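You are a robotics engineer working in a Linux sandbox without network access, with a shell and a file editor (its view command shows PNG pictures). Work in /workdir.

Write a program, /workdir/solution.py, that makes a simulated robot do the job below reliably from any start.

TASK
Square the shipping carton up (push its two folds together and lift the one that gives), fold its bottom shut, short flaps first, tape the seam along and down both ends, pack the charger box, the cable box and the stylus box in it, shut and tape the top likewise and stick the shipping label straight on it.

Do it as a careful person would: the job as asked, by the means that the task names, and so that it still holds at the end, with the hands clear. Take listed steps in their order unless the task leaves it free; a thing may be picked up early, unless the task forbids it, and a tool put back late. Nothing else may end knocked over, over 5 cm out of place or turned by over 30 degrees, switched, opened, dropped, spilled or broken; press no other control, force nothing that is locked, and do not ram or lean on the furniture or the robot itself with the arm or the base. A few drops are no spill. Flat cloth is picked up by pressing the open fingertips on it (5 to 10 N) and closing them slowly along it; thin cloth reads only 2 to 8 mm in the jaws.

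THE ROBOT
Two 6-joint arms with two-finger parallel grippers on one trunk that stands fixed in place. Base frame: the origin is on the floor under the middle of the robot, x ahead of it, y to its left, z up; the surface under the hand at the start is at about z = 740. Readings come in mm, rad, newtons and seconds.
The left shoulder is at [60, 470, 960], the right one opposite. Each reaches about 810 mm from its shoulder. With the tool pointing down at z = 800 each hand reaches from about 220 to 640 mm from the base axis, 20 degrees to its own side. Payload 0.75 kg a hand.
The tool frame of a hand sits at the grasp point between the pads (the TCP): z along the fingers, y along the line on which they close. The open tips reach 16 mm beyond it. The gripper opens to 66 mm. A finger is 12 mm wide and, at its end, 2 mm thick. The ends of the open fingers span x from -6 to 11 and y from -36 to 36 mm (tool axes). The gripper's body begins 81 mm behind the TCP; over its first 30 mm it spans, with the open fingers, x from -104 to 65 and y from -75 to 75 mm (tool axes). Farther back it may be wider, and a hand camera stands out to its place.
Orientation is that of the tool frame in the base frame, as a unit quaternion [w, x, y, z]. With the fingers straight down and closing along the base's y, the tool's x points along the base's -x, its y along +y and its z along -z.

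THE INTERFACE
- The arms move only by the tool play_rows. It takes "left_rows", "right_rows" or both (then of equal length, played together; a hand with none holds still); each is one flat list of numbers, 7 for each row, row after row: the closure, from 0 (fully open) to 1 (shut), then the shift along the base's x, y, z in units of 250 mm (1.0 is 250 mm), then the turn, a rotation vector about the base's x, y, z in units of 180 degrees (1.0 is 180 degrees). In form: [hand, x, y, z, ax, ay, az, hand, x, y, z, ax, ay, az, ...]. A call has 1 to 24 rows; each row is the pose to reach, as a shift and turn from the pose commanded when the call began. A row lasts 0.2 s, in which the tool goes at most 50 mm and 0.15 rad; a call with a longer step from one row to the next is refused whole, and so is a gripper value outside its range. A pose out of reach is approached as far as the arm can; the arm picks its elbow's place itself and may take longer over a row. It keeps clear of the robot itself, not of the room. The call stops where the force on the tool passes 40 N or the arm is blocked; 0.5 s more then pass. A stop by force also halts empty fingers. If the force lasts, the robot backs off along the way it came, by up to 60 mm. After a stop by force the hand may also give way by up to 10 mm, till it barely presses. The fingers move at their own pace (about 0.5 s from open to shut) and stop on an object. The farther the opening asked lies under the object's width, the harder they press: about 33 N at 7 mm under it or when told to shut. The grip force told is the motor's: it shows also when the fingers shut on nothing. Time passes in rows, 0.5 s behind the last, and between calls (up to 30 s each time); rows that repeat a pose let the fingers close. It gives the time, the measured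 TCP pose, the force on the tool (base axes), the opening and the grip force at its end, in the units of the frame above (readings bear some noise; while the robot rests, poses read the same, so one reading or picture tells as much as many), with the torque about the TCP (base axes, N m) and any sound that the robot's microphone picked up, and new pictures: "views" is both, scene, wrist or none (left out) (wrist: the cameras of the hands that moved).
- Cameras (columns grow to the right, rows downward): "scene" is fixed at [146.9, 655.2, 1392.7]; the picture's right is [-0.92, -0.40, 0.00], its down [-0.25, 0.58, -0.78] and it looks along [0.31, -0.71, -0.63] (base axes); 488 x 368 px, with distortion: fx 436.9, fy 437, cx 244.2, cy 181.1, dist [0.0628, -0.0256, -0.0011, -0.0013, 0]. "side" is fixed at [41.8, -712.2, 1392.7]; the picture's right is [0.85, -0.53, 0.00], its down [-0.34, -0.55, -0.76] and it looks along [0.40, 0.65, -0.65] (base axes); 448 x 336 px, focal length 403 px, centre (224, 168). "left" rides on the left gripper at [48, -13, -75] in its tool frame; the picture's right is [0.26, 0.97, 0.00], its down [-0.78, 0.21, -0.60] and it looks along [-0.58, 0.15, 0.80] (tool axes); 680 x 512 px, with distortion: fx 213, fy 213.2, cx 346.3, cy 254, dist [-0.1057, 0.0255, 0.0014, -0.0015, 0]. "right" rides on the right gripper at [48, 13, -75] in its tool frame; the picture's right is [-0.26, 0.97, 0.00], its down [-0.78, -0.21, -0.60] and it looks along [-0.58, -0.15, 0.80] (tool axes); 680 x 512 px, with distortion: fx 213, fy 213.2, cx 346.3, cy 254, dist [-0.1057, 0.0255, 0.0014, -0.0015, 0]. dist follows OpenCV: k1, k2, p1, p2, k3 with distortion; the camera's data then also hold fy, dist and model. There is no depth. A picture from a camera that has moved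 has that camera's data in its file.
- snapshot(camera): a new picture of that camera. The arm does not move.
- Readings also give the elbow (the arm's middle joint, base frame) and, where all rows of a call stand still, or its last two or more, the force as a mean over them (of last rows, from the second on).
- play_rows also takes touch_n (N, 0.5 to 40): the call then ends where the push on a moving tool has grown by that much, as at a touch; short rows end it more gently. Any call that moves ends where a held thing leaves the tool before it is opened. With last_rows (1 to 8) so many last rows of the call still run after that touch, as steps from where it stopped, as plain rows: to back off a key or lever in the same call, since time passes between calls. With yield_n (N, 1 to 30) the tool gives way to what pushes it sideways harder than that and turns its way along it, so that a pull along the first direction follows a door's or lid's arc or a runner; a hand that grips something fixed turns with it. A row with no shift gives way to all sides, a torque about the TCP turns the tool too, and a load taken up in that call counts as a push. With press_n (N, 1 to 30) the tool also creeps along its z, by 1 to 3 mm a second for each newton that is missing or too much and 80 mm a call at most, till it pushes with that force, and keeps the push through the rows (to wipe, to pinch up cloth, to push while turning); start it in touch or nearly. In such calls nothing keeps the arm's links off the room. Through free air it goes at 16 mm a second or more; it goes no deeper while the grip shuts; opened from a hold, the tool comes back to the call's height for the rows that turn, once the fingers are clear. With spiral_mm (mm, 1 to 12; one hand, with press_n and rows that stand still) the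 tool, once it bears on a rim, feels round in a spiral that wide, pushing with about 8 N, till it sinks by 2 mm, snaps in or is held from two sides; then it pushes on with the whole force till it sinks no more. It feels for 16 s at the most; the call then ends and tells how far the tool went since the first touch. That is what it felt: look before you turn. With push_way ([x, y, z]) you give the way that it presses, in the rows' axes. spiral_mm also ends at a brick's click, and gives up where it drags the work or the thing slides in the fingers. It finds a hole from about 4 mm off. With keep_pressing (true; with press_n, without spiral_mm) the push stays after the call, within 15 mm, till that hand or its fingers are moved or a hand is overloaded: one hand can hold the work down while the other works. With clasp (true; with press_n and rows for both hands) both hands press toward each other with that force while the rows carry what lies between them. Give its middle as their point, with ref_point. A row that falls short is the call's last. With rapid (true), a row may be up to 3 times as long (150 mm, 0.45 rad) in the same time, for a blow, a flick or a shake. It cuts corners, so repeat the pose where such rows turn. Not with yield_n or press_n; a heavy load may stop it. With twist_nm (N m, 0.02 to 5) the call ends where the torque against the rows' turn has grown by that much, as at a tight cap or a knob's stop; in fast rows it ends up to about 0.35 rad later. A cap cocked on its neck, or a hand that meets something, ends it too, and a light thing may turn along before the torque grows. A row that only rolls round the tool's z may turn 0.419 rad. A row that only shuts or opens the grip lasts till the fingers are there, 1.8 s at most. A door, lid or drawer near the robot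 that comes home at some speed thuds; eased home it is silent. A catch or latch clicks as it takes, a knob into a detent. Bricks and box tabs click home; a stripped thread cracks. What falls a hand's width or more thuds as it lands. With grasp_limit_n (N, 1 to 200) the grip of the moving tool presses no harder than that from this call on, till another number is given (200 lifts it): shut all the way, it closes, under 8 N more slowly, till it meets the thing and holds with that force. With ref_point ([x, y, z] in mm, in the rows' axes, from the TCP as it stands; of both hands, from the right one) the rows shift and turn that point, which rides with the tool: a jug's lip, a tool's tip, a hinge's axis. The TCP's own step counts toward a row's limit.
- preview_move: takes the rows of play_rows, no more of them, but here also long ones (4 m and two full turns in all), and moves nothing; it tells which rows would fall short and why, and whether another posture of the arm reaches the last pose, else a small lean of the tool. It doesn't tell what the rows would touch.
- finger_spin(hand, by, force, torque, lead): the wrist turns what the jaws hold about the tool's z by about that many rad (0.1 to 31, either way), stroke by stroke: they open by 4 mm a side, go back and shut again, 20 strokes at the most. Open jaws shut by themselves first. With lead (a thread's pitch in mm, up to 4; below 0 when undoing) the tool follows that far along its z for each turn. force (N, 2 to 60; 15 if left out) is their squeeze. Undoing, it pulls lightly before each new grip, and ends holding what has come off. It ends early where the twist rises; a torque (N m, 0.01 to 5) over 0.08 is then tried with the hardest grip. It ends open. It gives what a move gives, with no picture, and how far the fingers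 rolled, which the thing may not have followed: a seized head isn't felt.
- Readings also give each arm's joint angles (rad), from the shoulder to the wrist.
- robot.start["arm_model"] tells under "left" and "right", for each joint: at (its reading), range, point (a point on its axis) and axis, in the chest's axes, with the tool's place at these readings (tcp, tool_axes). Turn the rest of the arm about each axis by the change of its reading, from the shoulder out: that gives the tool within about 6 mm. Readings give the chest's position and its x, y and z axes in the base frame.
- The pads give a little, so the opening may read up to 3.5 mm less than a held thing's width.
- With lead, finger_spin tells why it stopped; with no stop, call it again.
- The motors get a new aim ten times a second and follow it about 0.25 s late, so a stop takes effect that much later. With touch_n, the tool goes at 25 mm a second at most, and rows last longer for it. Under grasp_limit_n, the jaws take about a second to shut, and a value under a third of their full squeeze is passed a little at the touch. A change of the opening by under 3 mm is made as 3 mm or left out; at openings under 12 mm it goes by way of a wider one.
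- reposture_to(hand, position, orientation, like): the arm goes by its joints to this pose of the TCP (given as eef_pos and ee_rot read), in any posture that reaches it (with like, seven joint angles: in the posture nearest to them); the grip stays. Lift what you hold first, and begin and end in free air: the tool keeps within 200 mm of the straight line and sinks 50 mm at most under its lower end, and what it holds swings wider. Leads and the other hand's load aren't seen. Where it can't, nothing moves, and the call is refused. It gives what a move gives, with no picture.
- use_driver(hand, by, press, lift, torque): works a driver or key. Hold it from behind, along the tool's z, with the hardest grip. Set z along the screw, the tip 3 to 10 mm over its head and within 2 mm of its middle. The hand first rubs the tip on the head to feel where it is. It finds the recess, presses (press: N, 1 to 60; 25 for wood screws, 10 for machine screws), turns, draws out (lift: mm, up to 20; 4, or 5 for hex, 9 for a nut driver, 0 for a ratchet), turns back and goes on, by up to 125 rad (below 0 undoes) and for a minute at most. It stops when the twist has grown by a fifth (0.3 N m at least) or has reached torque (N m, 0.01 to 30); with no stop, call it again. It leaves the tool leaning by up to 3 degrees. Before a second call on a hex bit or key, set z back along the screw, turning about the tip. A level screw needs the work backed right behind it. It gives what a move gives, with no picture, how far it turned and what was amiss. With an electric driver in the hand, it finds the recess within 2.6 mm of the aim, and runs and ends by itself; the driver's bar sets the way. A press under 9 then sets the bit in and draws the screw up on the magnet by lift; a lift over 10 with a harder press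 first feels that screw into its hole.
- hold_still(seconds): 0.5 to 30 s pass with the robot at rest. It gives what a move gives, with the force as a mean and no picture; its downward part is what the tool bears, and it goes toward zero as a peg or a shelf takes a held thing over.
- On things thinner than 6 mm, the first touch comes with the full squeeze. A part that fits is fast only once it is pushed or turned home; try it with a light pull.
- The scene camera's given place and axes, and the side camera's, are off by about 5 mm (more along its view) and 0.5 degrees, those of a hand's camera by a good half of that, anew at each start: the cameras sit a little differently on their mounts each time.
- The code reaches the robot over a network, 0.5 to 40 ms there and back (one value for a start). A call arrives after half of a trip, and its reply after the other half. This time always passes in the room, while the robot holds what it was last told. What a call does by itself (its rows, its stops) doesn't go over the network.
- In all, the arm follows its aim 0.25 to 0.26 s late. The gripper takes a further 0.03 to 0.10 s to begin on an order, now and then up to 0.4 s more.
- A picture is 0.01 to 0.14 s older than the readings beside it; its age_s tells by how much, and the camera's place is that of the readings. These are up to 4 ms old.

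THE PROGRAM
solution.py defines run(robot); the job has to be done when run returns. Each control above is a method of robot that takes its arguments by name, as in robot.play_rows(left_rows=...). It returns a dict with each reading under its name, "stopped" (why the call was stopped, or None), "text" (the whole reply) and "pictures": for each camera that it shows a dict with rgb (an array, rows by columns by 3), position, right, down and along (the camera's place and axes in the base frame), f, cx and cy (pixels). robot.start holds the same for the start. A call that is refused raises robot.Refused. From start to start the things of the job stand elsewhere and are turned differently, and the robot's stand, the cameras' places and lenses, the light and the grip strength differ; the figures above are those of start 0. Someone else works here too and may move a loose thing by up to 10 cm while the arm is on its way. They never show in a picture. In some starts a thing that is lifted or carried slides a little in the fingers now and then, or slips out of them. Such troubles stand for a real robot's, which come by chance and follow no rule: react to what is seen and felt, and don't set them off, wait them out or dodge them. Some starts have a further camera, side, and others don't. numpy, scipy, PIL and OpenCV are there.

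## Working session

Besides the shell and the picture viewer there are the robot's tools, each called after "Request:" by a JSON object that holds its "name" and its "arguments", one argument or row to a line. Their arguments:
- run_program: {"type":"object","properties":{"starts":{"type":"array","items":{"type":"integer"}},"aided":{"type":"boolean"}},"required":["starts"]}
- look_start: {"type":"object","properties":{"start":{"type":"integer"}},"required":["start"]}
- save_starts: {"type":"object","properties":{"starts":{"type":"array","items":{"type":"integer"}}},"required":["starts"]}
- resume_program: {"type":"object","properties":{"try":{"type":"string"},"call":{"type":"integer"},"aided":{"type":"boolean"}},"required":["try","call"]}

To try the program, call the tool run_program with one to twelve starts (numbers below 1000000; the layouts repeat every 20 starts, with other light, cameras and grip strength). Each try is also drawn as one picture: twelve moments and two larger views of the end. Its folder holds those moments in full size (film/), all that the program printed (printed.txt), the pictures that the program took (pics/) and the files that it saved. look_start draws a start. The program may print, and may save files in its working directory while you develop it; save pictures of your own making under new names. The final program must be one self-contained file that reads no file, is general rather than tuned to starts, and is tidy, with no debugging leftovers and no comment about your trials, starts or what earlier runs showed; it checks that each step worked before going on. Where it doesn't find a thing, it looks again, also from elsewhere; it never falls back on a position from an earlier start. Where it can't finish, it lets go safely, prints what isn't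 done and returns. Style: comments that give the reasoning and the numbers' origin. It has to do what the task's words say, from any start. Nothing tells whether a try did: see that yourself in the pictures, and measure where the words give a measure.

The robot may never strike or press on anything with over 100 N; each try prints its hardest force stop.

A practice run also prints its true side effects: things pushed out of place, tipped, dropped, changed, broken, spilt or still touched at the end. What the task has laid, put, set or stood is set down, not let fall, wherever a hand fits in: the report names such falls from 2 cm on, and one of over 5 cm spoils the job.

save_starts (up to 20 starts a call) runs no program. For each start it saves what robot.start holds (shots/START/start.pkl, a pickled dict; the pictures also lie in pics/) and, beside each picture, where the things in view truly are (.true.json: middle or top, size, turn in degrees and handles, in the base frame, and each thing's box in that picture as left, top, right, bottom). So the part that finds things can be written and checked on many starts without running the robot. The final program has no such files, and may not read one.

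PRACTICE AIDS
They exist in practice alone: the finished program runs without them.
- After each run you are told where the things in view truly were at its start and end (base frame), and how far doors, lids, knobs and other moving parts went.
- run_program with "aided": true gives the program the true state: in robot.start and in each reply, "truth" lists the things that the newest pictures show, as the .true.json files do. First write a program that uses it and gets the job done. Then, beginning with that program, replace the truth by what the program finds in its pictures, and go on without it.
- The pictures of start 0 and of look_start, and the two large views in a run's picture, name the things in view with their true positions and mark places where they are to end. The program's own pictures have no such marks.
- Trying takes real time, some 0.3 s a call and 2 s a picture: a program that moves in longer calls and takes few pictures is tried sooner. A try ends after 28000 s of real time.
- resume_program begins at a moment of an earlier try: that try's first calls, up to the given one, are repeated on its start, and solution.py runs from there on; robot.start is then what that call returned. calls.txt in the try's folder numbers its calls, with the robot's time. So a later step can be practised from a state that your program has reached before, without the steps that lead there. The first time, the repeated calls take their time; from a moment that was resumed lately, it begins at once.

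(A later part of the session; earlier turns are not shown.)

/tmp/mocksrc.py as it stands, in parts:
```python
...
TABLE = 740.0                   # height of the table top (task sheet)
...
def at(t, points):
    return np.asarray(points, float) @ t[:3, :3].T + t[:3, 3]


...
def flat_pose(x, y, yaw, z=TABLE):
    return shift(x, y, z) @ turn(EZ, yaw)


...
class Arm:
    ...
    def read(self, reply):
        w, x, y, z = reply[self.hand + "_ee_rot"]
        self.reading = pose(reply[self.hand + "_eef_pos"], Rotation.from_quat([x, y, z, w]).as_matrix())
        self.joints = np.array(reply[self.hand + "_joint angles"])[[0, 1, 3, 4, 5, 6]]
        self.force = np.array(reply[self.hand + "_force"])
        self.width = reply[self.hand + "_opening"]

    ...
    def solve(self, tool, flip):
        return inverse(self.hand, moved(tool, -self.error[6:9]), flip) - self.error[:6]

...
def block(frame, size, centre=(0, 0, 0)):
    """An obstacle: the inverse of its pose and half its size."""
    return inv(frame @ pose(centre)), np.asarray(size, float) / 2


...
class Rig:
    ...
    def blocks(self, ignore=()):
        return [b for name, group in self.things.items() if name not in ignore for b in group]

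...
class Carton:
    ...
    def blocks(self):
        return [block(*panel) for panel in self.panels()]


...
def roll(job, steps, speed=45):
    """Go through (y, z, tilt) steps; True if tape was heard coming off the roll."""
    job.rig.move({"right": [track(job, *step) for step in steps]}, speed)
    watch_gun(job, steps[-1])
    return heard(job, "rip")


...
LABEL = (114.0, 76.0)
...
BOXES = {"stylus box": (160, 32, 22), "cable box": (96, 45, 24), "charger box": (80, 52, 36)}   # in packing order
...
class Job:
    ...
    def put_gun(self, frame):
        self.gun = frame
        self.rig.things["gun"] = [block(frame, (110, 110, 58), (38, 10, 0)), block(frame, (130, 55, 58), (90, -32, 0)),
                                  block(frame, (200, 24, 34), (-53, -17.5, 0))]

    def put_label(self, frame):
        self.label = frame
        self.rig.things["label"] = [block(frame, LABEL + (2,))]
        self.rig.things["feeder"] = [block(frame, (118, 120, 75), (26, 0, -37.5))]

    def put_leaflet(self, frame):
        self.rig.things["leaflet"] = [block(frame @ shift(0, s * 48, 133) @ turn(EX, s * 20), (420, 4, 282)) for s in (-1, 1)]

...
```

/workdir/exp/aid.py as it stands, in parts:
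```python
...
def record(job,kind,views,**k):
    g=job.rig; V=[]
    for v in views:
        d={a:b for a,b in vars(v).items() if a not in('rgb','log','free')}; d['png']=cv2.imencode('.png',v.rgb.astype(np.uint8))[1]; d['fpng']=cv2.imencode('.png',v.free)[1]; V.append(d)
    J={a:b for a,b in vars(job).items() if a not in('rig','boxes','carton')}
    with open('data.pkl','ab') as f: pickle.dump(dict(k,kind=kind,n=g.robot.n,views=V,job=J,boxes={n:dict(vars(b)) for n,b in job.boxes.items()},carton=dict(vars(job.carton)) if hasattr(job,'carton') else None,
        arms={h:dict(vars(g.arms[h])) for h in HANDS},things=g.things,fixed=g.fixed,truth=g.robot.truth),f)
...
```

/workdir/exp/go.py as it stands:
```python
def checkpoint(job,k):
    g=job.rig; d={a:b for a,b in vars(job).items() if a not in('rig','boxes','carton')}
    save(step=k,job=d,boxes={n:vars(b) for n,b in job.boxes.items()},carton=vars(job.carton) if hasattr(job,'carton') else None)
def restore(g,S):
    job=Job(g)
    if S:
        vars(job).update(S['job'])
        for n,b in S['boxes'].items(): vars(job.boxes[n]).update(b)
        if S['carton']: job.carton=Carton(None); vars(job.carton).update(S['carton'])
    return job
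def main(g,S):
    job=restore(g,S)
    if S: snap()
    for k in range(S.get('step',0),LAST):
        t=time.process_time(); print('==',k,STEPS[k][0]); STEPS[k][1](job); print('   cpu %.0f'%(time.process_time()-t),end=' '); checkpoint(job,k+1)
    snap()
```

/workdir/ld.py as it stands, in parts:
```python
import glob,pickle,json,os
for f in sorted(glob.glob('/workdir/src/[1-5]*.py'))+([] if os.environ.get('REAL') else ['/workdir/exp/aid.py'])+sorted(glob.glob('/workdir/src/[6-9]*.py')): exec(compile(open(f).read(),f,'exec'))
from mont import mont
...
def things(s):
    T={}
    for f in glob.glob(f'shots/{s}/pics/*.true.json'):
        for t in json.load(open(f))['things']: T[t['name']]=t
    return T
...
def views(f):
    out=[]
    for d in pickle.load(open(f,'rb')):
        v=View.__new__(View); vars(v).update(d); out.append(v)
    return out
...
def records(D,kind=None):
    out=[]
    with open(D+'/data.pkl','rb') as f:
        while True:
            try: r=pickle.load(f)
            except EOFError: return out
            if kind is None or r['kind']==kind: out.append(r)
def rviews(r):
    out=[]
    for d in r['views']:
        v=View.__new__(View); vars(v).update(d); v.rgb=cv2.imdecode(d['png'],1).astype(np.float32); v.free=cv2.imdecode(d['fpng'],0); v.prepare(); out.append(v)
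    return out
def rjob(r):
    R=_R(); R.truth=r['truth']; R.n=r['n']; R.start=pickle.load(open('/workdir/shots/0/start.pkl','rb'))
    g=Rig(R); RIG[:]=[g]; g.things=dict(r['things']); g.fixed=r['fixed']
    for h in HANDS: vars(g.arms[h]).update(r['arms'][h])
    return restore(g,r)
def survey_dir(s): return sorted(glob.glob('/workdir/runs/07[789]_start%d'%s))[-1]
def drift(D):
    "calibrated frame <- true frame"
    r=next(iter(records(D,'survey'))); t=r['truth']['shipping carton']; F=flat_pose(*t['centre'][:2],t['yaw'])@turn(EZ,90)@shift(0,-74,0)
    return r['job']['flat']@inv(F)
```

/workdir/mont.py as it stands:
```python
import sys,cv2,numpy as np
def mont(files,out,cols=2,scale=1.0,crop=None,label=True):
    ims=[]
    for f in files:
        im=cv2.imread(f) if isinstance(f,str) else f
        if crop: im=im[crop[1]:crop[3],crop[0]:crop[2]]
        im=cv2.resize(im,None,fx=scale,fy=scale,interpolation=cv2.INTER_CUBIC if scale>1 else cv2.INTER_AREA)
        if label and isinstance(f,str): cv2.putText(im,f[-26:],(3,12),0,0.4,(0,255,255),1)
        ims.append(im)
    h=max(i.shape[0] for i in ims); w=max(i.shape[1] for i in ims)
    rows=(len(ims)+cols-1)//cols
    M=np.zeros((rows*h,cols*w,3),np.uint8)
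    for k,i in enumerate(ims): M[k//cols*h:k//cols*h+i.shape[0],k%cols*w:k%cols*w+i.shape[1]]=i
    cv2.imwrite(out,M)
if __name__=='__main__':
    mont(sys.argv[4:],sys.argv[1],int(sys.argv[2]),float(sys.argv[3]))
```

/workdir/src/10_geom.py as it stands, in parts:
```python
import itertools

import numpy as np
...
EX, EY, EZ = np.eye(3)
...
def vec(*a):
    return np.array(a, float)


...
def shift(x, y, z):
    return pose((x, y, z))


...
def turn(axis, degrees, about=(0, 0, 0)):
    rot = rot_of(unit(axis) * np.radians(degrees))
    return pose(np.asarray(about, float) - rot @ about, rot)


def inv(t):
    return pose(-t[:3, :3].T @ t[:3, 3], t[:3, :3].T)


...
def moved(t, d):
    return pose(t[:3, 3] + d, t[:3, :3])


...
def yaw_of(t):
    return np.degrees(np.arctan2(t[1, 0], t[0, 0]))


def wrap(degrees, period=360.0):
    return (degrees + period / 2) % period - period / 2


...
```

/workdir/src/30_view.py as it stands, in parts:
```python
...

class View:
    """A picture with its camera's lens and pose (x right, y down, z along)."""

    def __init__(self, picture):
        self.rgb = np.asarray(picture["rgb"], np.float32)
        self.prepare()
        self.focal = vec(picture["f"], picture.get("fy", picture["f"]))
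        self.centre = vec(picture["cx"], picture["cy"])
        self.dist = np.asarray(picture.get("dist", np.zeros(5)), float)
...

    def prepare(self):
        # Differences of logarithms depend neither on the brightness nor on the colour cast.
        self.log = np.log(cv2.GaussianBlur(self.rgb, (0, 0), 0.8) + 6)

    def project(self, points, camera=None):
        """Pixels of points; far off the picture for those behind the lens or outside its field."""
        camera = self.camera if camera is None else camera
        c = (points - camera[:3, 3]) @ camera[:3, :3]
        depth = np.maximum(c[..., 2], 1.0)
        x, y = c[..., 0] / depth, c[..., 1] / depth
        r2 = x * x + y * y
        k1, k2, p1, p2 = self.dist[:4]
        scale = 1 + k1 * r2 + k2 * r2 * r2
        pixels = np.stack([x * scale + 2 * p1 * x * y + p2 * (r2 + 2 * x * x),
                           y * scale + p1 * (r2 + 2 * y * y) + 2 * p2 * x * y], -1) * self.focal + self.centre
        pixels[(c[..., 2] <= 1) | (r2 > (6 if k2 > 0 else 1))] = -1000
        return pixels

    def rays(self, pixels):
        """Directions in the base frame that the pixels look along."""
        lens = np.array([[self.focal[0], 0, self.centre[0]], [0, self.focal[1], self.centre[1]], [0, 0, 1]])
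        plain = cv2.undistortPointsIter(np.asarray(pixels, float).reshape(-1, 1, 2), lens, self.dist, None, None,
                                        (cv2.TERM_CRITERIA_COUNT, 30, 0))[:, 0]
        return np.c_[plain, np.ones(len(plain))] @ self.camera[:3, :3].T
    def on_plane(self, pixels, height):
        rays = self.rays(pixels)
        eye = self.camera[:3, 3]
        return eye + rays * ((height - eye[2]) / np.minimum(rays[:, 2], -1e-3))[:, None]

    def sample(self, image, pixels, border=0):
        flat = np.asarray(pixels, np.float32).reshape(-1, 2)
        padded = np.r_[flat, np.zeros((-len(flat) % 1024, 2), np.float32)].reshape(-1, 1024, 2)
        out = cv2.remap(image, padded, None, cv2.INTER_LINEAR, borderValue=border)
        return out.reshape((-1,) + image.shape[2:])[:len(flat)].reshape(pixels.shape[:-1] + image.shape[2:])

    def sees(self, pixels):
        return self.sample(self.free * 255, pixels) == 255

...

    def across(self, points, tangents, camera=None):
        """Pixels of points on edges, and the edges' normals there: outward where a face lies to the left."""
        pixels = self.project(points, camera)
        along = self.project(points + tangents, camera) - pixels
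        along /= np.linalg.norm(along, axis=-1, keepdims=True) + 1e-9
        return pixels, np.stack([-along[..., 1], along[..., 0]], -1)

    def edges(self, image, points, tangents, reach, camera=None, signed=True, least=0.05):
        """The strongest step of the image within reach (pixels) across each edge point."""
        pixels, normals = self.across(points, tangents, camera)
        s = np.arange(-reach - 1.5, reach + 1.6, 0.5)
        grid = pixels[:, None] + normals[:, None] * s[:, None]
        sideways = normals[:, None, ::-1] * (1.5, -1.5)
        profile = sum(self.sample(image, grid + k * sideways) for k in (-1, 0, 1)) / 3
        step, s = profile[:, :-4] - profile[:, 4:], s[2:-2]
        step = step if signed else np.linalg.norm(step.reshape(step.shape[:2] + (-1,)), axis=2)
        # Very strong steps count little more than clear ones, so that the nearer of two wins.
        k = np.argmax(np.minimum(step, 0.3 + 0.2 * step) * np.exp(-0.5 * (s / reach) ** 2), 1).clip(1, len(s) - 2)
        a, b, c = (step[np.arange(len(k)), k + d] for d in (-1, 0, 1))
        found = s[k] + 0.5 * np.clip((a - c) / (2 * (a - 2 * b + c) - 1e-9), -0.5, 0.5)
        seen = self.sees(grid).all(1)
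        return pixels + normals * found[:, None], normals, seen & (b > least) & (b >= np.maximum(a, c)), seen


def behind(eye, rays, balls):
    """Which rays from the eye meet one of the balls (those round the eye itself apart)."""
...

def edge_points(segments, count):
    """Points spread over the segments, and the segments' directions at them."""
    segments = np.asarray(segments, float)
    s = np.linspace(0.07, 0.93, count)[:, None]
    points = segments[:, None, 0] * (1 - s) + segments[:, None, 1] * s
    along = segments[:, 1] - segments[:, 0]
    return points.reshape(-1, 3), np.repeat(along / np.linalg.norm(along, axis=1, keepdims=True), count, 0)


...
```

View /workdir/v/a.png

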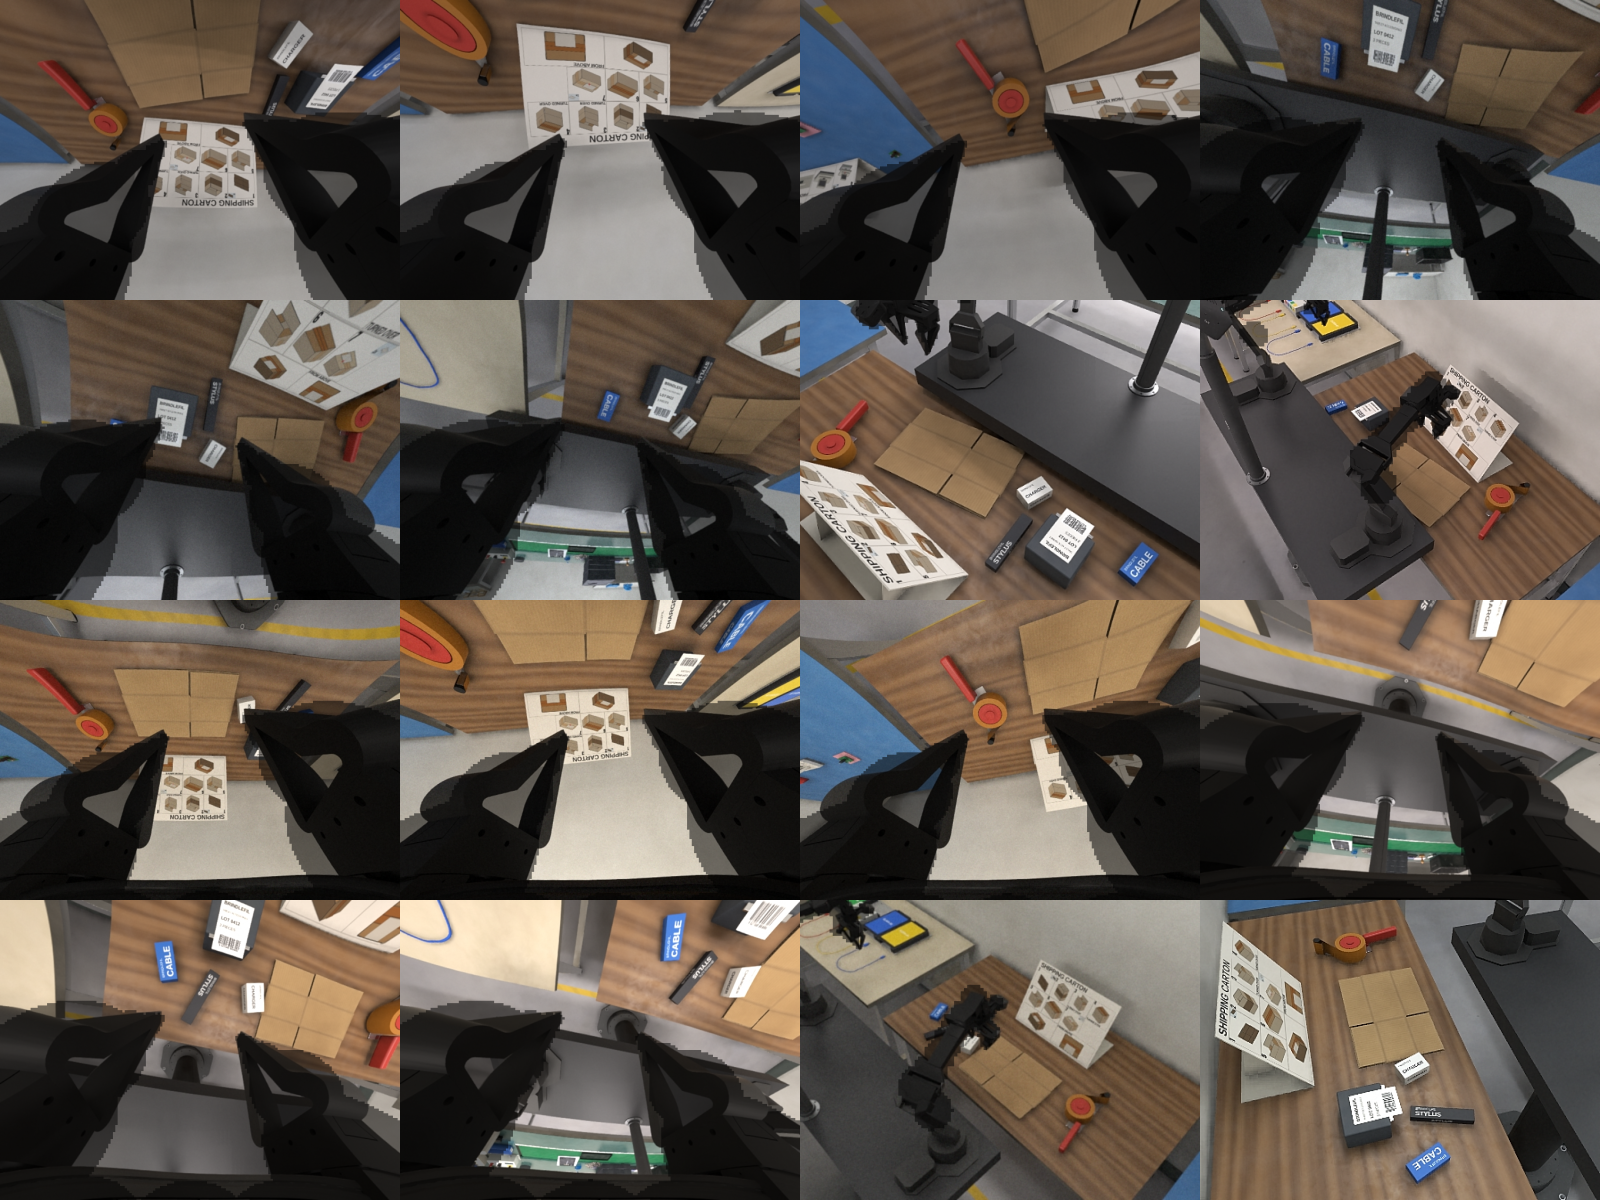

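```bash
cd /workdir; cat > /tmp/a.py <<'E'
import sys; sys.path.insert(0,'/workdir')
from ld import *
import collections
A=collections.defaultdict(list)
M=np.array([[1/3,1/3,1/3],[-1,0,1],[-.5,1,-.5]])
for s in [k for k in range(20) if k!=13]:
    D=survey_dir(s); r=records(D)[0]; V=rviews(r); T=r['truth']; K=drift(D)
    P=lambda n: K@flat_pose(*T[n]['centre'][:2],T[n]['yaw'],T[n]['centre'][2])
    g=lambda a,b,z,c=(0,0): np.array([(c[0]+x,c[1]+y,z) for x in np.linspace(-a,a,9) for y in np.linspace(-b,b,5)])
    S={n:at(P(n),g(BOXES[n][0]/2-6,BOXES[n][1]/2-6,BOXES[n][2]/2)) for n in BOXES}
    S['label']=at(P('shipping label'),g(32,50,0)); S['handle']=at(P('red tape gun'),g(40,4,16,(-100,-16))); S['hub']=at(P('red tape gun'),g(20,20,26,(38,12)))
    S['roll']=at(P('red tape gun'),[(38+46*np.cos(a),12+46*np.sin(a),24) for a in np.arange(0,6.2,.2)]); S['card']=at(r['job']['flat'],g(110,160,10))
    S['feeder']=at(P('shipping label'),g(4,30,0,(50,30)))
    G=np.array([(x,y,TABLE) for x in range(300,700,10) for y in range(-700,250,10)],float)
    for v in V:
        px=v.project(G); ok=v.sees(px)
        if ok.sum()<300: continue
        w=np.median(v.sample(v.log,px)[ok],0); A['wood'].append(np.tile(M@w,(3,1)))
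        for n,p in S.items():
            px=v.project(p); ok=v.sees(px)
            if ok.all(): A[n].append(np.percentile((v.sample(v.log,px)-w)@M.T,(25,50,75),0))
    print(s,np.round(np.median(A['wood'][-10:],0)[0],2),end=';')
print()
for n,a in A.items():
    a=np.array(a); print('%-12s'%n,len(a),'median px: L',np.percentile(a[:,1,0],(5,50,95)),'B',np.percentile(a[:,1,1],(5,50,95)),'G',np.percentile(a[:,1,2],(5,50,95)))
E
python3 /tmp/a.py
```

```text
0 [ 4.8 -0.5  0. ];1 [ 4.5 -0.6  0. ];2 [ 4.5 -0.5  0. ];3 [ 4.5 -0.5  0. ];4 [ 4.5 -0.5  0. ];5 [ 4.5 -0.5 -0. ];6 [ 4.8 -0.6  0. ];7 [ 4.6 -0.6  0. ];8 [ 4.5 -0.5  0. ];9 [ 4.5 -0.5  0. ];10 [ 4.5 -0.6  0. ];11 [ 4.5 -0.5 -0. ];12 [ 4.7 -0.5  0. ];14 [ 4.8 -0.5  0. ];15 [ 4.6 -0.5 -0. ];16 [ 4.6 -0.6  0. ];17 [ 4.6 -0.5  0. ];18 [ 4.6 -0.5  0. ];19 [ 4.5 -0.5  0. ];
wood         487 median px: L [4.4 4.6 4.8] B [-0.6 -0.5 -0.4] G [-0.  0.  0.]
stylus box   212 median px: L [-0.6 -0.4 -0.2] B [0.4 0.5 0.6] G [-0.1 -0.  -0. ]
cable box    201 median px: L [0.  0.2 0.3] B [0.9 1.2 1.5] G [-0.1 -0.  -0. ]
charger box  278 median px: L [0.6 0.8 0.9] B [0.4 0.5 0.5] G [-0. -0.  0.]
handle       254 median px: L [-0.2 -0.1  0.1] B [-0.6 -0.4 -0.2] G [-0.4 -0.3 -0.2]
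card         256 median px: L [0.  0.2 0.3] B [-0.1 -0.   0. ] G [0.  0.  0.1]
label        193 median px: L [0.6 0.8 0.9] B [0.4 0.5 0.5] G [-0. -0.  0.]
feeder       254 median px: L [-0.4 -0.2 -0.1] B [0.5 0.6 0.7] G [-0. -0. -0.]
hub          314 median px: L [-0.2 -0.1  0. ] B [-0.6 -0.5 -0.3] G [-0.5 -0.4 -0.3]
roll         287 median px: L [-0.1  0.1  0.2] B [-0.6 -0.4 -0.2] G [-0.   0.1  0.2]
```

```bash
cd /workdir; python3 - <<'E'
p='/workdir/src/30_view.py'; s=open(p).read()
a=s.index('    def prepare(self):'); b=s.index('    def project(self')
s=s[:a]+'''    def prepare(self):
        # Differences of logarithms depend neither on the brightness nor on the colour cast.
        self.log = np.log(cv2.GaussianBlur(self.rgb, (0, 0), 0.8) + 6)
        height, width = self.rgb.shape[:2]
        self.coarse = np.dstack(np.meshgrid(np.arange(1.5, width, 4), np.arange(1.5, height, 4)))
        self.depth = np.full(self.coarse.shape[:2], 1e4, np.float32)

    @functools.cached_property
    def tones(self):
        """Lightness, blueness and greenness of each pixel, counted from those of the table's wood."""
        tones = self.log @ np.float32([[1 / 3, -1, -0.5], [1 / 3, 0, 1], [1 / 3, 1, -0.5]])
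        x, y, _ = self.on_plane(self.coarse, TABLE).T
        some = self.sample(tones, self.coarse).reshape(-1, 3)
        wood = (np.abs(some[:, 1:] - WOOD[1:]) < (0.22, 0.1)).all(1) & (np.hypot(x - 450, y + 200) < 600)
        return tones - np.float32(np.median(some[wood], 0) if wood.sum() > 200 else WOOD)

    def like(self, *colours):
        """For each pixel how much it looks like one of these colours, from 0 to 1."""
        odds = {name: np.exp(-0.5 * np.minimum((((self.tones - middle) / spread) ** 2).sum(2), 60))
                for name, (middle, spread) in COLOURS.items()}
        return sum(odds[name] for name in colours) / (sum(odds.values()) + 1e-4)

'''+s[b:]
s=s.replace('''class View:''','''# Lightness, blueness and greenness, measured in the cameras' pictures: of the wood, and counted from that
# the middle and the spread of the other colours.
WOOD = vec(4.55, -0.53, 0)
COLOURS = {name: np.float32(numbers) for name, numbers in {
    "brown": ((0.05, 0, 0.02), (0.3, 0.13, 0.06)), "white": ((0.8, 0.48, 0), (0.22, 0.16, 0.07)),
    "black": ((-0.4, 0.52, 0), (0.35, 0.17, 0.07)), "blue": ((0.1, 1.3, 0), (0.4, 0.28, 0.12)),
    "red": ((-0.1, -0.45, -0.36), (0.35, 0.22, 0.12)), "orange": ((0, -0.5, 0.1), (0.35, 0.17, 0.09))}.items()}


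class View:''')
a=s.index('    def sees(self'); b=s.index('    def across(')
s=s[:a]+'''    def sees(self, pixels, points=None):
        """Which pixels show neither arm; and, given their points, nothing else in front of these."""
        free = self.sample(self.free * 255, pixels) == 255
        if points is None:
            return free
        return free & (self.sample(self.depth, (pixels - 1.5) / 4, 1e4) > np.linalg.norm(points - self.camera[:3, 3], axis=-1))

    def hide(self, balls):
        """Mark what lies behind these balls as not seen."""
        height, width = self.free.shape
        hidden = behind(self.camera[:3, 3], self.rays(self.coarse), balls).reshape(self.depth.shape)
        self.free[np.kron(hidden, np.ones((4, 4)))[:height, :width] > 0] = 0

    def shade(self, blocks):
        """Note how far the sight goes before it meets one of these blocks."""
        depth = first_hit(self.camera[:3, 3], self.rays(self.coarse), blocks)
        self.depth = cv2.erode(depth.reshape(self.depth.shape).astype(np.float32), np.ones((3, 3)))

'''+s[b:]
s=s.replace("        seen = self.sees(grid).all(1)\n","        seen = self.sees(grid, points[:, None]).all(1)\n")
s=s.replace('''def edge_points(''','''def first_hit(eye, rays, blocks):
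    """How far each ray goes from the eye till it meets a block."""
    rays, depth = rays / np.linalg.norm(rays, axis=1, keepdims=True), np.full(len(rays), 1e4)
    for frame, half in blocks:
        faces = (np.array([-half, half]) - at(frame, eye))[:, None] / (rays @ frame[:3, :3].T + 1e-12)
        enter, leave = faces.min(0).max(1), faces.max(0).min(1)
        depth = np.where((0 < enter) & (enter < leave), np.minimum(depth, enter), depth)
    return depth


def edge_points(''')
open(p,'w').write(s)
p='/workdir/src/10_geom.py'; s=open(p).read()
s=s.replace("import itertools\n","import functools\nimport itertools\n",1)
open(p,'w').write(s)
p='/workdir/exp/aid.py'; s=open(p).read()
s=s.replace("not in('rgb','log','free')}","not in('rgb','log','free','tones','coarse','depth')}")
open(p,'w').write(s)
E
cat > src/50_see.py <<'E'


# ---------------------------------------------------------- finding the things

CELL = 3.0                                  # mm to a pixel of the plan views
WHOLE_TABLE = (100, 960, -900, 620)


def plan_view(views, colours, height, region):
    """How much each place at this height has one of the colours, from -1 to 1, by all views; 0 where none sees it."""
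    x, y = np.meshgrid(np.arange(*region[:2], CELL), np.arange(*region[2:], CELL))
    points = np.dstack([x, y, np.full(x.shape, TABLE + height)])
    total, weights = 0, 1e-5
    for view in views:
        pixels, sight = view.project(points), view.camera[:3, 3] - points
        # Near and steep views count most.
        weight = view.sees(pixels, points) * np.maximum(sight[..., 2], 0) / (sight ** 2).sum(2)
        total, weights = total + weight * (2 * view.sample(view.like(*colours), pixels) - 1), weights + weight
    return np.float32(total / weights)


def oblong(length, width, x0=0, y0=0):
    """A shape tells how far each point lies outside it."""
    return lambda x, y: np.maximum(np.abs(x - x0) - length / 2, np.abs(y - y0) - width / 2)


def match(plan, region, shape, size, yaws, rim=12):
    """Where the shape, with a rim of other colours round it, fits the plan view best: (score up to 1, pose)."""
    x, y = np.meshgrid(*[CELL * np.arange(-(size // CELL), size // CELL + 1)] * 2)
    best = (-1, None)
    for yaw in yaws:
        c, s = np.cos(np.radians(yaw)), np.sin(np.radians(yaw))
        out = shape(c * x + s * y, c * y - s * x)
        inside, round_it = out < 0, (out > 0) & (out < rim)
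        stencil = np.float32(inside / inside.sum() - round_it / round_it.sum()) / 2
        _, score, _, (i, j) = cv2.minMaxLoc(cv2.filter2D(plan, -1, stencil, borderType=cv2.BORDER_CONSTANT))
        best = max(best, (score, flat_pose(region[0] + CELL * i, region[2] + CELL * j, yaw)), key=lambda b: b[0])
    return best


def fit_edges(views, images, outline, start, spread, reaches, signed=True):
    """Fit a model's numbers to the edges in the views. outline(numbers, view) gives points and tangents, and spread
    how far off each number may be. Gives the numbers, and the share of the visible edges that they explain."""
    numbers = start = np.asarray(start, float)
    steps = np.diag(np.asarray(spread, float))
    for reach in reaches:
        slopes_, misfits, count = [np.zeros((0, len(start)))], [np.zeros(0)], 0
        for view, image in zip(views, images):
            points, tangents, shown = outline(numbers, view)
            if not shown.any():
                continue
            points, tangents = points[shown], tangents[shown]
            # Reach and misfit are in mm at the thing, since the cameras' own errors are.
            size = np.median(np.linalg.norm(points - view.camera[:3, 3], axis=1)) / view.focal[0]
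            pixels, normals, good, seen = view.edges(image, points, tangents, max(reach / size, 2), signed=signed)
            here, weight = view.project(points), size / (0.7 + 0.5 * size)
            there = np.array([view.project(outline(numbers + 0.01 * step, view)[0][shown]) for step in steps])
            slopes_.append(weight * ((there - here) * normals).sum(2).T[good] / 0.01)
            misfits.append(weight * ((pixels - here) * normals).sum(1)[good])
            count += seen.sum()
        slope, misfit, prior = np.vstack(slopes_), np.concatenate(misfits), (start - numbers) / spread
        d = np.zeros(len(start))
        for _ in range(8):
            weighted = slope.T / (1 + ((misfit - slope @ d) / max(reach / 3, 1)) ** 2)
            d = np.linalg.solve(weighted @ slope + 4 * np.eye(len(d)), weighted @ misfit + 4 * prior)
        numbers = numbers + d * spread
    return numbers, (np.abs(misfit - slope @ d) < 1.5).sum() / (count + 5)


def fit_lying(views, colours, frame, edges, reaches=(8, 5, 3)):
    """Fit the place and turn of a thing on the table. edges(eye) gives its outline as seen from there, in its frame."""
    outlines = {view: edge_points(edges(at(inv(frame), view.camera[:3, 3])), 8) for view in views}

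    def placed(d):
        return frame @ flat_pose(*d, 0)

    def outline(d, view):
        points, tangents = outlines[view]
        return at(placed(d), points), tangents @ placed(d)[:3, :3].T, np.ones(len(points), bool)

    d, share = fit_edges(views, [view.like(*colours) for view in views], outline, (0, 0, 0), (8, 8, 6), reaches)
    return placed(d), share


def loop(corners):
    return list(zip(corners, np.roll(corners, -1, 0)))


def silhouette(size, eye):
    """The edges round a box at the origin as seen from the eye, the box to their left."""
    edges = set()
    for k, s in itertools.product(range(3), (-1, 1)):
        if s * eye[k] > size[k] / 2:
            face = [tuple(np.roll((s, u, s * v), k)) for u, v in ((1, 1), (-1, 1), (-1, -1), (1, -1))]
            edges |= set(zip(face, face[1:] + face[:1]))
    return [np.multiply(edge, size) / 2 for edge in sorted(edges) if edge[::-1] not in edges]


def around(frame, reach):
    return frame[0, 3] - reach, frame[0, 3] + reach, frame[1, 3] - reach, frame[1, 3] + reach


def shade(job, views, *ignore):
    for view in views:
        view.shade(job.rig.blocks(("table", "unknown") + ignore))


def find_table(job, views):
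    """The table's front and left edges: up to them the wood outweighs all else."""
    x0, _, y0, _ = WHOLE_TABLE
    wood = plan_view(views, ["brown"], 0, WHOLE_TABLE) - 0.1

    def cells(start, a, b):
        return slice(int((a - start) / CELL), int((b - start) / CELL))

    job.front = 450 - CELL * np.argmax(np.cumsum(wood[cells(y0, -600, 200), cells(x0, x0, 450)].mean(0)[::-1]))
    job.left_edge = CELL * np.argmax(np.cumsum(wood[cells(y0, 0, 620), cells(x0, job.front, job.front + 450)].mean(1)))


def find_leaflet(job, views):
    """Its white face rises from the wood along a 420 mm line, and leans back by 20 degrees."""
    region = (job.front + 250, 960, -700, 300)
    score, foot = match(plan_view(views, ["white"], 5, region), region, lambda x, y: oblong(24, 420, 12)(x, y) + 99 * (x > 24),
                        240, range(-40, 41, 2), 24)
    face = [(0, -210, 0), (96, -210, 265), (96, 210, 265), (0, 210, 0)]
    foot, share = fit_lying(views, ["white"], foot, lambda eye: loop(face), (15, 8, 4))
    job.put_leaflet(foot @ shift(96, 0, 0) @ turn(EZ, 90))
    return score


def label_edges(eye):
    return loop([(u * LABEL[0] / 2, v * LABEL[1] / 2, 0) for u, v in ((1, 1), (-1, 1), (-1, -1), (1, -1))])


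def find_label(job, views, region):
    """A white oblong on the feeder, which is 75 mm high, dark, and lies under all of it but one end."""
    score, label = match(plan_view(views, ["white"], 75, region), region, oblong(*LABEL), 90, range(-90, 90, 4))
    label, share = fit_lying(views, ["white"], moved(label, 75 * EZ), label_edges)
    dark = plan_view(views, ["black"], 75, around(label, 120))
    ends = [at(label, [(s * 70, y, 0) for y in range(-45, 46, 10)])[:, :2] - label[:2, 3] for s in (1, -1)]
    ahead, back = (dark[tuple(((end + 120) / CELL).astype(int).T[::-1])].mean() for end in ends)
    job.put_label(label @ turn(EZ, 180 * (back > ahead)))
    return score, share, ahead, back


def gun_shape(side):
    """The gun's red parts: handle and hub."""
    return lambda x, y: np.minimum(oblong(125, 23, -90.5, -17.5 * side)(x, y), np.hypot(x - 38, y - 10 * side) - 37)


def find_gun(job, views, region):
    plan = plan_view(views, ["red"], 48, region)
    score, gun = match(plan, region, gun_shape(1), 170, range(0, 360, 4))
    gun = moved(gun, 29 * EZ)
    hub = [(38 + 37 * np.cos(a), 10 + 37 * np.sin(a), 26) for a in np.radians(range(0, 360, 45))]
    gun, share = fit_lying(views, ["red"], gun, lambda eye: [edge + (-90.5, -17.5, 0) for edge in silhouette((125, 23, 32), eye - (-90.5, -17.5, 0))])
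    job.put_gun(gun)
    return score, share


BOX_COLOURS = {"stylus box": "black", "cable box": "blue", "charger box": "white"}


def spot_box(box, views, region):
    """The box lying on the table in this region: its frame, and how well the views bear that out."""
    colour, (length, width, height) = BOX_COLOURS[box.name], box.size
    score, frame = match(plan_view(views, [colour], height, region), region, oblong(length, width), length / 2 + 24, range(0, 180, 4))
    frame, share = fit_lying(views, ["white", "black", "blue"], moved(frame, height / 2 * EZ), lambda eye: silhouette(box.size, eye))
    return frame, score, share
E
cat > /tmp/a.py <<'E'
import sys,time; sys.path.insert(0,'/workdir')
from ld import *
for s in map(int,sys.argv[1:]):
    t0=time.time(); D=survey_dir(s); r=records(D)[0]; V=rviews(r); T=r['truth']; K=drift(D); job=rjob(r)
    P=lambda n: K@flat_pose(*T[n]['centre'][:2],T[n]['yaw'],T[n]['centre'][2])
    def err(F,G,per=180): d=inv(G)@F; return '%4.1f %4.1f %4.1f'%(d[0,3],d[1,3],wrap(yaw_of(d),per))
    sc=lambda x: '('+' '.join('%.2f'%a for a in np.atleast_1d(x))+')'
    shade(job,V); find_table(job,V); o='%2d front %.0f left %.0f'%(s,job.front,job.left_edge)
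    x=find_leaflet(job,V); F=inv(job.rig.things['leaflet'][0][0])@inv(shift(0,-48,133)@turn(EX,-20))
    o+=' | leaf '+(err(F,P('leaflet')) if 'leaflet' in T else str(F[:2,3].round()))+sc(x)
    shade(job,V); x=find_label(job,V,(job.front,800,-300,job.left_edge)); o+=' | label '+err(job.label,P('shipping label')@turn(EZ,90),360)+sc(x)
    shade(job,V); x=find_gun(job,V,(job.front,800,-900,-300)); o+=' | gun '+err(job.gun,P('red tape gun')@shift(0,2,0),360)+sc(x)
    for b in job.boxes.values():
        F,*x=spot_box(b,V,(job.front,800,-400,job.left_edge)); o+=' | '+b.name[:3]+' '+err(F,P(b.name))+sc(x)
    print(o,'%.0fs'%(time.time()-t0),flush=True)
E
export OMP_NUM_THREADS=1; python3 /tmp/a.py 0 1 2 3 4 5 6 7 8 9 > /tmp/m1.txt 2>&1 & python3 /tmp/a.py 10 11 12 14 15 16 17 18 19 > /tmp/m2.txt 2>&1; wait; cat /tmp/m1.txt /tmp/m2.txt
```

```text
 0 front 249 left 444 | leaf -2.8  3.2  0.5(0.78) | label -1.6  0.8 -0.5(0.78 0.49 0.84 -0.07) | gun  3.1  0.4 -0.6(0.62 0.31) | sty -0.5 -2.0  0.1(0.40 0.30) | cab -0.2 -2.5  2.9(0.58 0.18) | cha  0.6  2.1  1.4(0.71 0.31) 28s
 1 front 189 left 348 | leaf -3.3  4.3  0.3(0.77) | label -2.8  0.8  0.2(0.77 0.47 0.78 -0.66) | gun  3.5  1.2 -0.4(0.56 0.33) | sty  1.0 -1.6  0.6(0.56 0.36) | cab -5.5  3.4 -1.6(0.62 0.24) | cha -0.6 -1.0 -0.4(0.78 0.46) 29s
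 2 front 198 left 396 | leaf -0.8  2.9  0.1(0.85) | label  1.1  0.1 -0.7(0.76 0.35 0.85 -0.59) | gun  0.6  0.2 -1.0(0.64 0.37) | sty -298.7 368.3 87.8(0.41 0.08) | cab -0.0 -0.5  3.6(0.67 0.23) | cha -0.2 -0.5  0.9(0.77 0.43) 22s
 3 front 288 left 390 | leaf -0.3  2.6 -0.2(0.74) | label -0.2 -1.2 -1.4(0.79 0.46 0.88 0.17) | gun -1.6 -0.9 -1.3(0.59 0.41) | sty -1.3  1.6 -1.0(0.55 0.42) | cab -1.5 -1.3  2.0(0.56 0.15) | cha -0.4  0.3 -0.3(0.77 0.47) 22s
 4 front 198 left 396 | leaf -2.0  2.9  0.1(0.86) | label  0.7  0.8  0.6(0.80 0.48 0.88 -0.16) | gun  1.7 -1.6 -1.9(0.65 0.32) | sty  0.1  1.4 -0.5(0.40 0.37) | cab -0.9 -1.3  5.1(0.56 0.17) | cha  0.5 -0.8  0.8(0.78 0.35) 24s
 5 front 243 left 387 | leaf -1.5  1.9  0.0(0.76) | label -2.2  0.7 -1.2(0.72 0.31 0.55 -0.11) | gun  1.8 -1.7 -0.9(0.64 0.28) | sty -408.1 219.0 -72.2(0.39 0.06) | cab -2.0 -2.2 -1.7(0.56 0.18) | cha  0.7  0.5  1.0(0.71 0.29) 23s
 6 front 291 left 300 | leaf  1.1  3.4  0.1(0.76) | label  1.1 -0.8 -0.1(0.80 0.45 0.93 0.05) | gun  1.7 -2.3 -2.2(0.54 0.31) | sty -0.8  0.3  0.8(0.53 0.31) | cab  0.6 -1.5  0.3(0.55 0.21) | cha -0.1 -0.0 -0.8(0.78 0.36) 24s
 7 front 198 left 300 | leaf -0.3  2.5  0.0(0.76) | label -0.1  0.3  0.7(0.76 0.27 0.89 -0.36) | gun  1.2 -3.0 -2.9(0.57 0.30) | sty -0.1  0.1 -0.7(0.41 0.30) | cab  1.1  0.4 -4.6(0.59 0.22) | cha -0.3  0.0  0.2(0.75 0.34) 25s
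 8 front 186 left 393 | leaf -1.9  2.0  0.2(0.68) | label -1.3  2.1  0.9(0.79 0.42 0.89 -0.44) | gun  1.4  0.3 -0.4(0.63 0.20) | sty -1.6  1.8 -0.8(0.45 0.36) | cab -3.5 -4.1  0.6(0.63 0.13) | cha -0.6 -2.0  0.7(0.83 0.28) 30s
 9 front 177 left 342 | leaf  2.3  1.2  0.2(0.79) | label  2.3 -1.1 -0.1(0.81 0.40 0.88 -0.33) | gun -1.2  2.0 -0.1(0.54 0.32) | sty -2.2 -1.6  0.4(0.44 0.37) | cab -1.7  3.6  1.3(0.53 0.18) | cha -0.1  1.6 -0.9(0.85 0.37) 29s
10 front 249 left 348 | leaf -2.3  3.4  0.9(0.75) | label -4.2  0.0  1.0(0.74 0.34 0.83 -0.18) | gun  4.3  2.9  0.3(0.59 0.28) | sty  2.5  1.8  1.5(0.53 0.31) | cab -5.0 -0.6 -3.4(0.51 0.17) | cha -0.3  4.0  1.2(0.69 0.35) 26s
11 front 174 left 396 | leaf -4.0  1.1  0.4(0.80) | label -1.5  0.7  0.6(0.80 0.41 0.88 -0.65) | gun  4.4 -2.2 -1.1(0.60 0.37) | sty  2.8 -0.5  0.2(0.49 0.37) | cab  0.5  3.8  2.0(0.65 0.16) | cha  1.0  0.9 -0.1(0.86 0.31) 29s
12 front 243 left 339 | leaf -4.0  3.5  0.3(0.85) | label -0.6  0.8 -0.3(0.76 0.41 0.86 -0.23) | gun  4.3 -0.0  0.2(0.64 0.41) | sty -297.5 347.8 88.9(0.42 0.05) | cab  2.4  0.2  1.0(0.60 0.14) | cha  0.1 -0.9  0.2(0.74 0.32) 22s
14 front 192 left 495 | leaf -4.9  0.3  0.2(0.66) | label -0.3  0.1 -0.9(0.77 0.43 0.90 -0.60) | gun  3.8 -2.6 -1.0(0.62 0.38) | sty  0.6 -1.4  0.0(0.46 0.34) | cab -2.6 -0.4  3.5(0.59 0.24) | cha -0.4  0.7 -0.8(0.77 0.30) 22s
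15 front 177 left 345 | leaf -2.0  2.2  0.2(0.86) | label -0.7 -0.3 -0.1(0.80 0.44 0.89 -0.48) | gun  2.4  0.3  0.6(0.63 0.31) | sty  1.7 -1.2  0.3(0.42 0.49) | cab  1.7 -2.3 -3.1(0.61 0.19) | cha -2.2 -0.3 -0.4(0.81 0.37) 23s
16 front 294 left 300 | leaf [ 811. -351.](0.83) | label -1.9  0.8  0.2(0.79 0.50 0.93 -0.42) | gun  4.4  1.6  0.9(0.61 0.44) | sty  0.7  1.3  0.7(0.52 0.42) | cab  3.2 -1.3 -1.0(0.67 0.17) | cha -1.6 -0.5 -0.2(0.70 0.45) 22s
17 front 294 left 291 | leaf [ 828. -352.](0.83) | label -1.0 -0.5 -0.2(0.83 0.55 0.92 0.05) | gun  0.9  0.7  0.3(0.59 0.38) | sty  0.2 -0.4 -0.8(0.51 0.40) | cab -0.8  2.4  1.0(0.63 0.25) | cha -0.1  0.2  0.4(0.73 0.39) 24s
18 front 291 left 396 | leaf -2.2  0.1  0.5(0.82) | label -1.9  0.3  0.2(0.81 0.57 0.88 -0.23) | gun  1.4 -1.3 -1.2(0.60 0.33) | sty -0.4 -1.5  0.0(0.45 0.37) | cab  0.0  3.3 -1.6(0.62 0.15) | cha -1.1 -0.7  0.3(0.74 0.36) 26s
19 front 189 left 393 | leaf -2.2  3.4  0.6(0.54) | label -0.1  0.8  0.3(0.75 0.31 0.81 -0.05) | gun  0.0  2.4  1.4(0.57 0.37) | sty -1.2 -0.8 -0.9(0.44 0.35) | cab -1.9 -1.3 -2.5(0.54 0.11) | cha  1.2 -1.3  0.1(0.78 0.39) 26s
```

```bash
cd /workdir; python3 - <<'E'
p='/workdir/src/30_view.py'; s=open(p).read()
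a=s.index('    def like(self'); b=s.index('    def project(self')
s=s[:a]+'''    @functools.cached_property
    def likeness(self):
        """For each colour how much each pixel looks like it, from 0 to 255."""
        odds = {name: np.exp(-0.5 * (((self.tones - middle) / spread) ** 2 @ np.ones(3, np.float32)).clip(0, 60))
                for name, (middle, spread) in COLOURS.items()}
        total = sum(odds.values()) + 1e-4
        return {name: np.uint8(255 * odds[name] / total) for name in odds}

    def like(self, colour, pixels):
        return self.sample(self.likeness[colour], pixels) / 255

'''+s[b:]
open(p,'w').write(s)
p='/workdir/exp/aid.py'; s=open(p).read()
s=s.replace("'tones','coarse'","'tones','likeness','coarse'")
open(p,'w').write(s)
p='/workdir/src/50_see.py'; s=open(p).read()
s=s.replace("def plan_view(views, colours, height, region):","def plan_view(views, colour, height, region):").replace("has one of the colours,","has the colour,")
s=s.replace("(2 * view.sample(view.like(*colours), pixels) - 1)","(2 * view.like(colour, pixels) - 1)")
a=s.index('def match('); b=s.index('def fit_edges(')
s=s[:a]+'''def match(views, colour, height, region, shape, size, yaws, ground=None):
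    """Where a shape of this colour, with a rim of another colour or of the ground's, fits best: (score up to 1, pose)."""
    plan = plan_view(views, colour, height, region)
    rest = plan_view(views, ground, height, region) if ground else -plan
    x, y = np.meshgrid(*[CELL * np.arange(-(size // CELL), size // CELL + 1)] * 2)
    best = (-np.inf, None)
    for yaw in yaws:
        c, s = np.cos(np.radians(yaw)), np.sin(np.radians(yaw))
        out = shape(c * x + s * y, c * y - s * x)
        scores = sum(cv2.filter2D(image, -1, np.float32(part / part.sum() / 2), borderType=cv2.BORDER_CONSTANT)
                     for image, part in ((plan, out < 0), (rest, (out > 0) & (out < 15))))
        _, score, _, (i, j) = cv2.minMaxLoc(scores)
        best = max(best, (score, flat_pose(region[0] + CELL * i, region[2] + CELL * j, yaw, TABLE + height)), key=lambda b: b[0])
    return best


'''+s[b:]
s=s.replace("def fit_lying(views, colours, frame,","def fit_lying(views, tone, frame,").replace("[view.like(*colours) for view in views]","[view.tones @ np.float32(tone) for view in views]")
s=s.replace('plan_view(views, ["brown"]','plan_view(views, "brown"').replace('plan_view(views, ["black"]','plan_view(views, "black"')
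s=s.replace('''match(plan_view(views, ["white"], 5, region), region, lambda x, y: oblong(24, 420, 12)(x, y) + 99 * (x > 24),
                        240, range(-40, 41, 2), 24)''','''match(views, "white", 0, region, lambda x, y: oblong(24, 420, 12)(x, y) + 99 * (x > 24), 240, range(-40, 41, 2))''')
s=s.replace('fit_lying(views, ["white"], foot','fit_lying(views, WHITER, foot')
s=s.replace('match(plan_view(views, ["white"], 75, region), region,','match(views, "white", 75, region,').replace('fit_lying(views, ["white"], moved(label, 75 * EZ),','fit_lying(views, WHITER, label,')
s=s.replace('''    plan = plan_view(views, ["red"], 48, region)
    score, gun = match(plan, region, gun_shape(1), 170, range(0, 360, 4))
    gun = moved(gun, 29 * EZ)''','''    score, gun = match(views, "red", 48, region, gun_shape(1), 170, range(0, 360, 4))
    gun = moved(gun, -19 * EZ)''').replace('fit_lying(views, ["red"], gun','fit_lying(views, REDDER, gun')
s=s.replace('''match(plan_view(views, [colour], height, region), region, oblong(length, width), length / 2 + 24, range(0, 180, 4))''','''match(views, colour, height, region, oblong(length, width), length / 2 + 24, range(0, 180, 4), "brown")''')
s=s.replace('fit_lying(views, ["white", "black", "blue"], moved(frame, height / 2 * EZ)','fit_lying(views, BLUER, moved(frame, -height / 2 * EZ)')
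s=s.replace('''WHOLE_TABLE =''','''WHITER, BLUER, REDDER = (0.7, 0.5, 0), (0, 1, 0), (0, 0, -1.5)       # mixtures of the tones that show edges
WHOLE_TABLE =''',1)
open(p,'w').write(s)
E
export OMP_NUM_THREADS=1; python3 /tmp/a.py 0 1 2 3 4 5 6 7 8 9 > /tmp/m1.txt 2>&1 & python3 /tmp/a.py 10 11 12 14 15 16 17 18 19 > /tmp/m2.txt 2>&1; wait; cat /tmp/m1.txt /tmp/m2.txt | sed 's/front.*| label/label/;s/ 0\.[0-9]* -\?0\.[0-9]*) | gun/) | gun/'; cp /tmp/a.py exp/t_survey.py
```

```text
 0 label -0.9  0.7 -0.3(0.80 0.29) | gun  5.4 -1.3 -1.8(0.65 0.36) | sty -1.4 -0.0 -0.4(0.42 0.21) | cab -0.6  1.1  1.7(0.39 0.19) | cha  0.8  1.5  0.3(0.57 0.47) 8s
 1 label -3.1  0.8  0.0(0.80 0.34) | gun  6.9 -1.2 -2.5(0.59 0.39) | sty -0.9 -2.4  1.9(0.60 0.25) | cab -2.0  2.0  0.7(0.46 0.28) | cha -0.7 -1.1 -0.2(0.59 0.63) 8s
 2 label  0.8  0.2 -0.2(0.79 0.27) | gun  2.1 -1.4 -1.7(0.67 0.37) | sty -296.8 367.1 89.2(0.42 0.03) | cab -0.3 -3.2 -2.5(0.36 0.17) | cha -0.2 -0.4  0.5(0.52 0.59) 7s
 3 label -0.7 -0.6 -0.9(0.82 0.32) | gun -0.0  0.1 -0.7(0.63 0.41) | sty -2.6  0.5 -1.8(0.58 0.21) | cab -0.3 -2.0 -0.7(0.39 0.25) | cha -0.5  0.6 -0.5(0.54 0.61) 7s
 4 label  0.7  0.5  0.5(0.83 0.34) | gun  3.0  0.1 -1.0(0.68 0.33) | sty -2.5 -0.8 -1.0(0.43 0.31) | cab  0.3  0.8 -4.3(0.27 0.25) | cha  0.2 -0.6  0.5(0.56 0.54) 8s
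 5 label -2.0  0.9 -1.1(0.76 0.18) | gun  3.7 -4.5 -2.5(0.66 0.25) | sty  0.5 -0.8  0.4(0.43 0.21) | cab -1.0 -0.6 -1.1(0.39 0.14) | cha  0.2 -0.7 -0.1(0.55 0.34) 7s
 6 label  0.8 -0.6  0.0(0.82 0.26) | gun  3.6 -3.9 -2.3(0.57 0.38) | sty -0.4  0.2  1.8(0.56 0.23) | cab -0.2 -1.2 -1.2(0.38 0.17) | cha -0.3  0.1 -0.2(0.54 0.47) 6s
 7 label -0.0  0.5  0.9(0.79 0.23) | gun  1.8 -2.1 -3.5(0.60 0.26) | sty -0.8  0.4  0.2(0.43 0.24) | cab -0.0  0.0 -0.0(0.35 0.21) | cha -0.6 -0.1  0.3(0.55 0.44) 6s
 8 label -0.8  2.6  1.6(0.82 0.20) | gun  3.9  0.4 -1.3(0.66 0.18) | sty -0.4  1.6 -0.5(0.45 0.19) | cab -0.9 -0.1  0.6(0.28 0.19) | cha -1.0 -1.3  0.8(0.50 0.46) 8s
 9 label  2.3 -1.1 -0.0(0.84 0.25) | gun -0.2  1.4 -1.0(0.57 0.24) | sty -2.7 -4.7 -0.4(0.46 0.23) | cab -1.0  1.9 -0.7(0.39 0.25) | cha -0.6  1.4 -0.2(0.52 0.55) 7s
10 label -0.6  0.6  1.9(0.78 0.13) | gun  6.2 -1.2 -2.4(0.62 0.26) | sty  3.0  0.9  1.5(0.56 0.18) | cab -6.7 -0.4 -1.4(0.21 0.13) | cha -0.4  3.8  1.1(0.54 0.49) 7s
11 label -1.5  0.4  1.3(0.83 0.33) | gun  5.5 -0.9 -0.6(0.64 0.30) | sty  2.0 -0.1  0.0(0.51 0.23) | cab  3.5 -1.3  0.9(0.34 0.31) | cha  0.6  0.5  0.4(0.47 0.57) 9s
12 label -0.4  1.0 -0.6(0.79 0.29) | gun  5.8  0.8 -0.0(0.67 0.39) | sty -0.8 -1.1  0.1(0.43 0.26) | cab  1.1  0.9 -1.4(0.41 0.25) | cha -0.3 -0.9  1.6(0.53 0.50) 7s
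14 label -0.0 -0.3 -0.5(0.80 0.38) | gun  3.5 -2.1 -0.3(0.65 0.31) | sty -1.3 -2.8  0.2(0.50 0.30) | cab  1.9  0.9  2.4(0.36 0.17) | cha -0.0  0.5 -0.8(0.50 0.46) 7s
15 label -0.7 -0.0 -0.2(0.83 0.34) | gun  4.9 -2.3 -1.4(0.65 0.35) | sty  0.1 -1.8  1.9(0.44 0.31) | cab  0.9 -0.9 -1.9(0.40 0.25) | cha -1.8 -0.6 -0.1(0.47 0.53) 7s
16 label -1.7  0.5  0.5(0.81 0.37) | gun  5.0 -0.5 -1.5(0.64 0.35) | sty  0.5  0.2  1.1(0.55 0.27) | cab  0.4 -1.2 -1.6(0.49 0.23) | cha -1.3 -0.4 -0.5(0.55 0.57) 7s
17 label -0.8 -0.4 -0.2(0.85 0.40) | gun  4.1 -5.1 -6.1(0.62 0.35) | sty -1.9 -1.7 -0.1(0.53 0.24) | cab  1.0  3.2  1.0(0.47 0.16) | cha  0.1  0.5 -0.1(0.54 0.57) 6s
18 label -2.0  0.3 -0.1(0.84 0.41) | gun  2.3 -0.1 -0.8(0.63 0.43) | sty -1.5 -1.1 -0.4(0.49 0.36) | cab  1.5  0.1 -1.7(0.41 0.25) | cha -1.0 -0.6  0.7(0.50 0.62) 6s
19 label  1.1  0.6  0.3(0.79 0.28) | gun  1.5 -1.1  0.0(0.59 0.36) | sty -2.2 -1.7  0.6(0.47 0.29) | cab  0.3  2.2 -1.2(0.34 0.20) | cha  1.0 -1.4 -0.1(0.58 0.56) 7s
```

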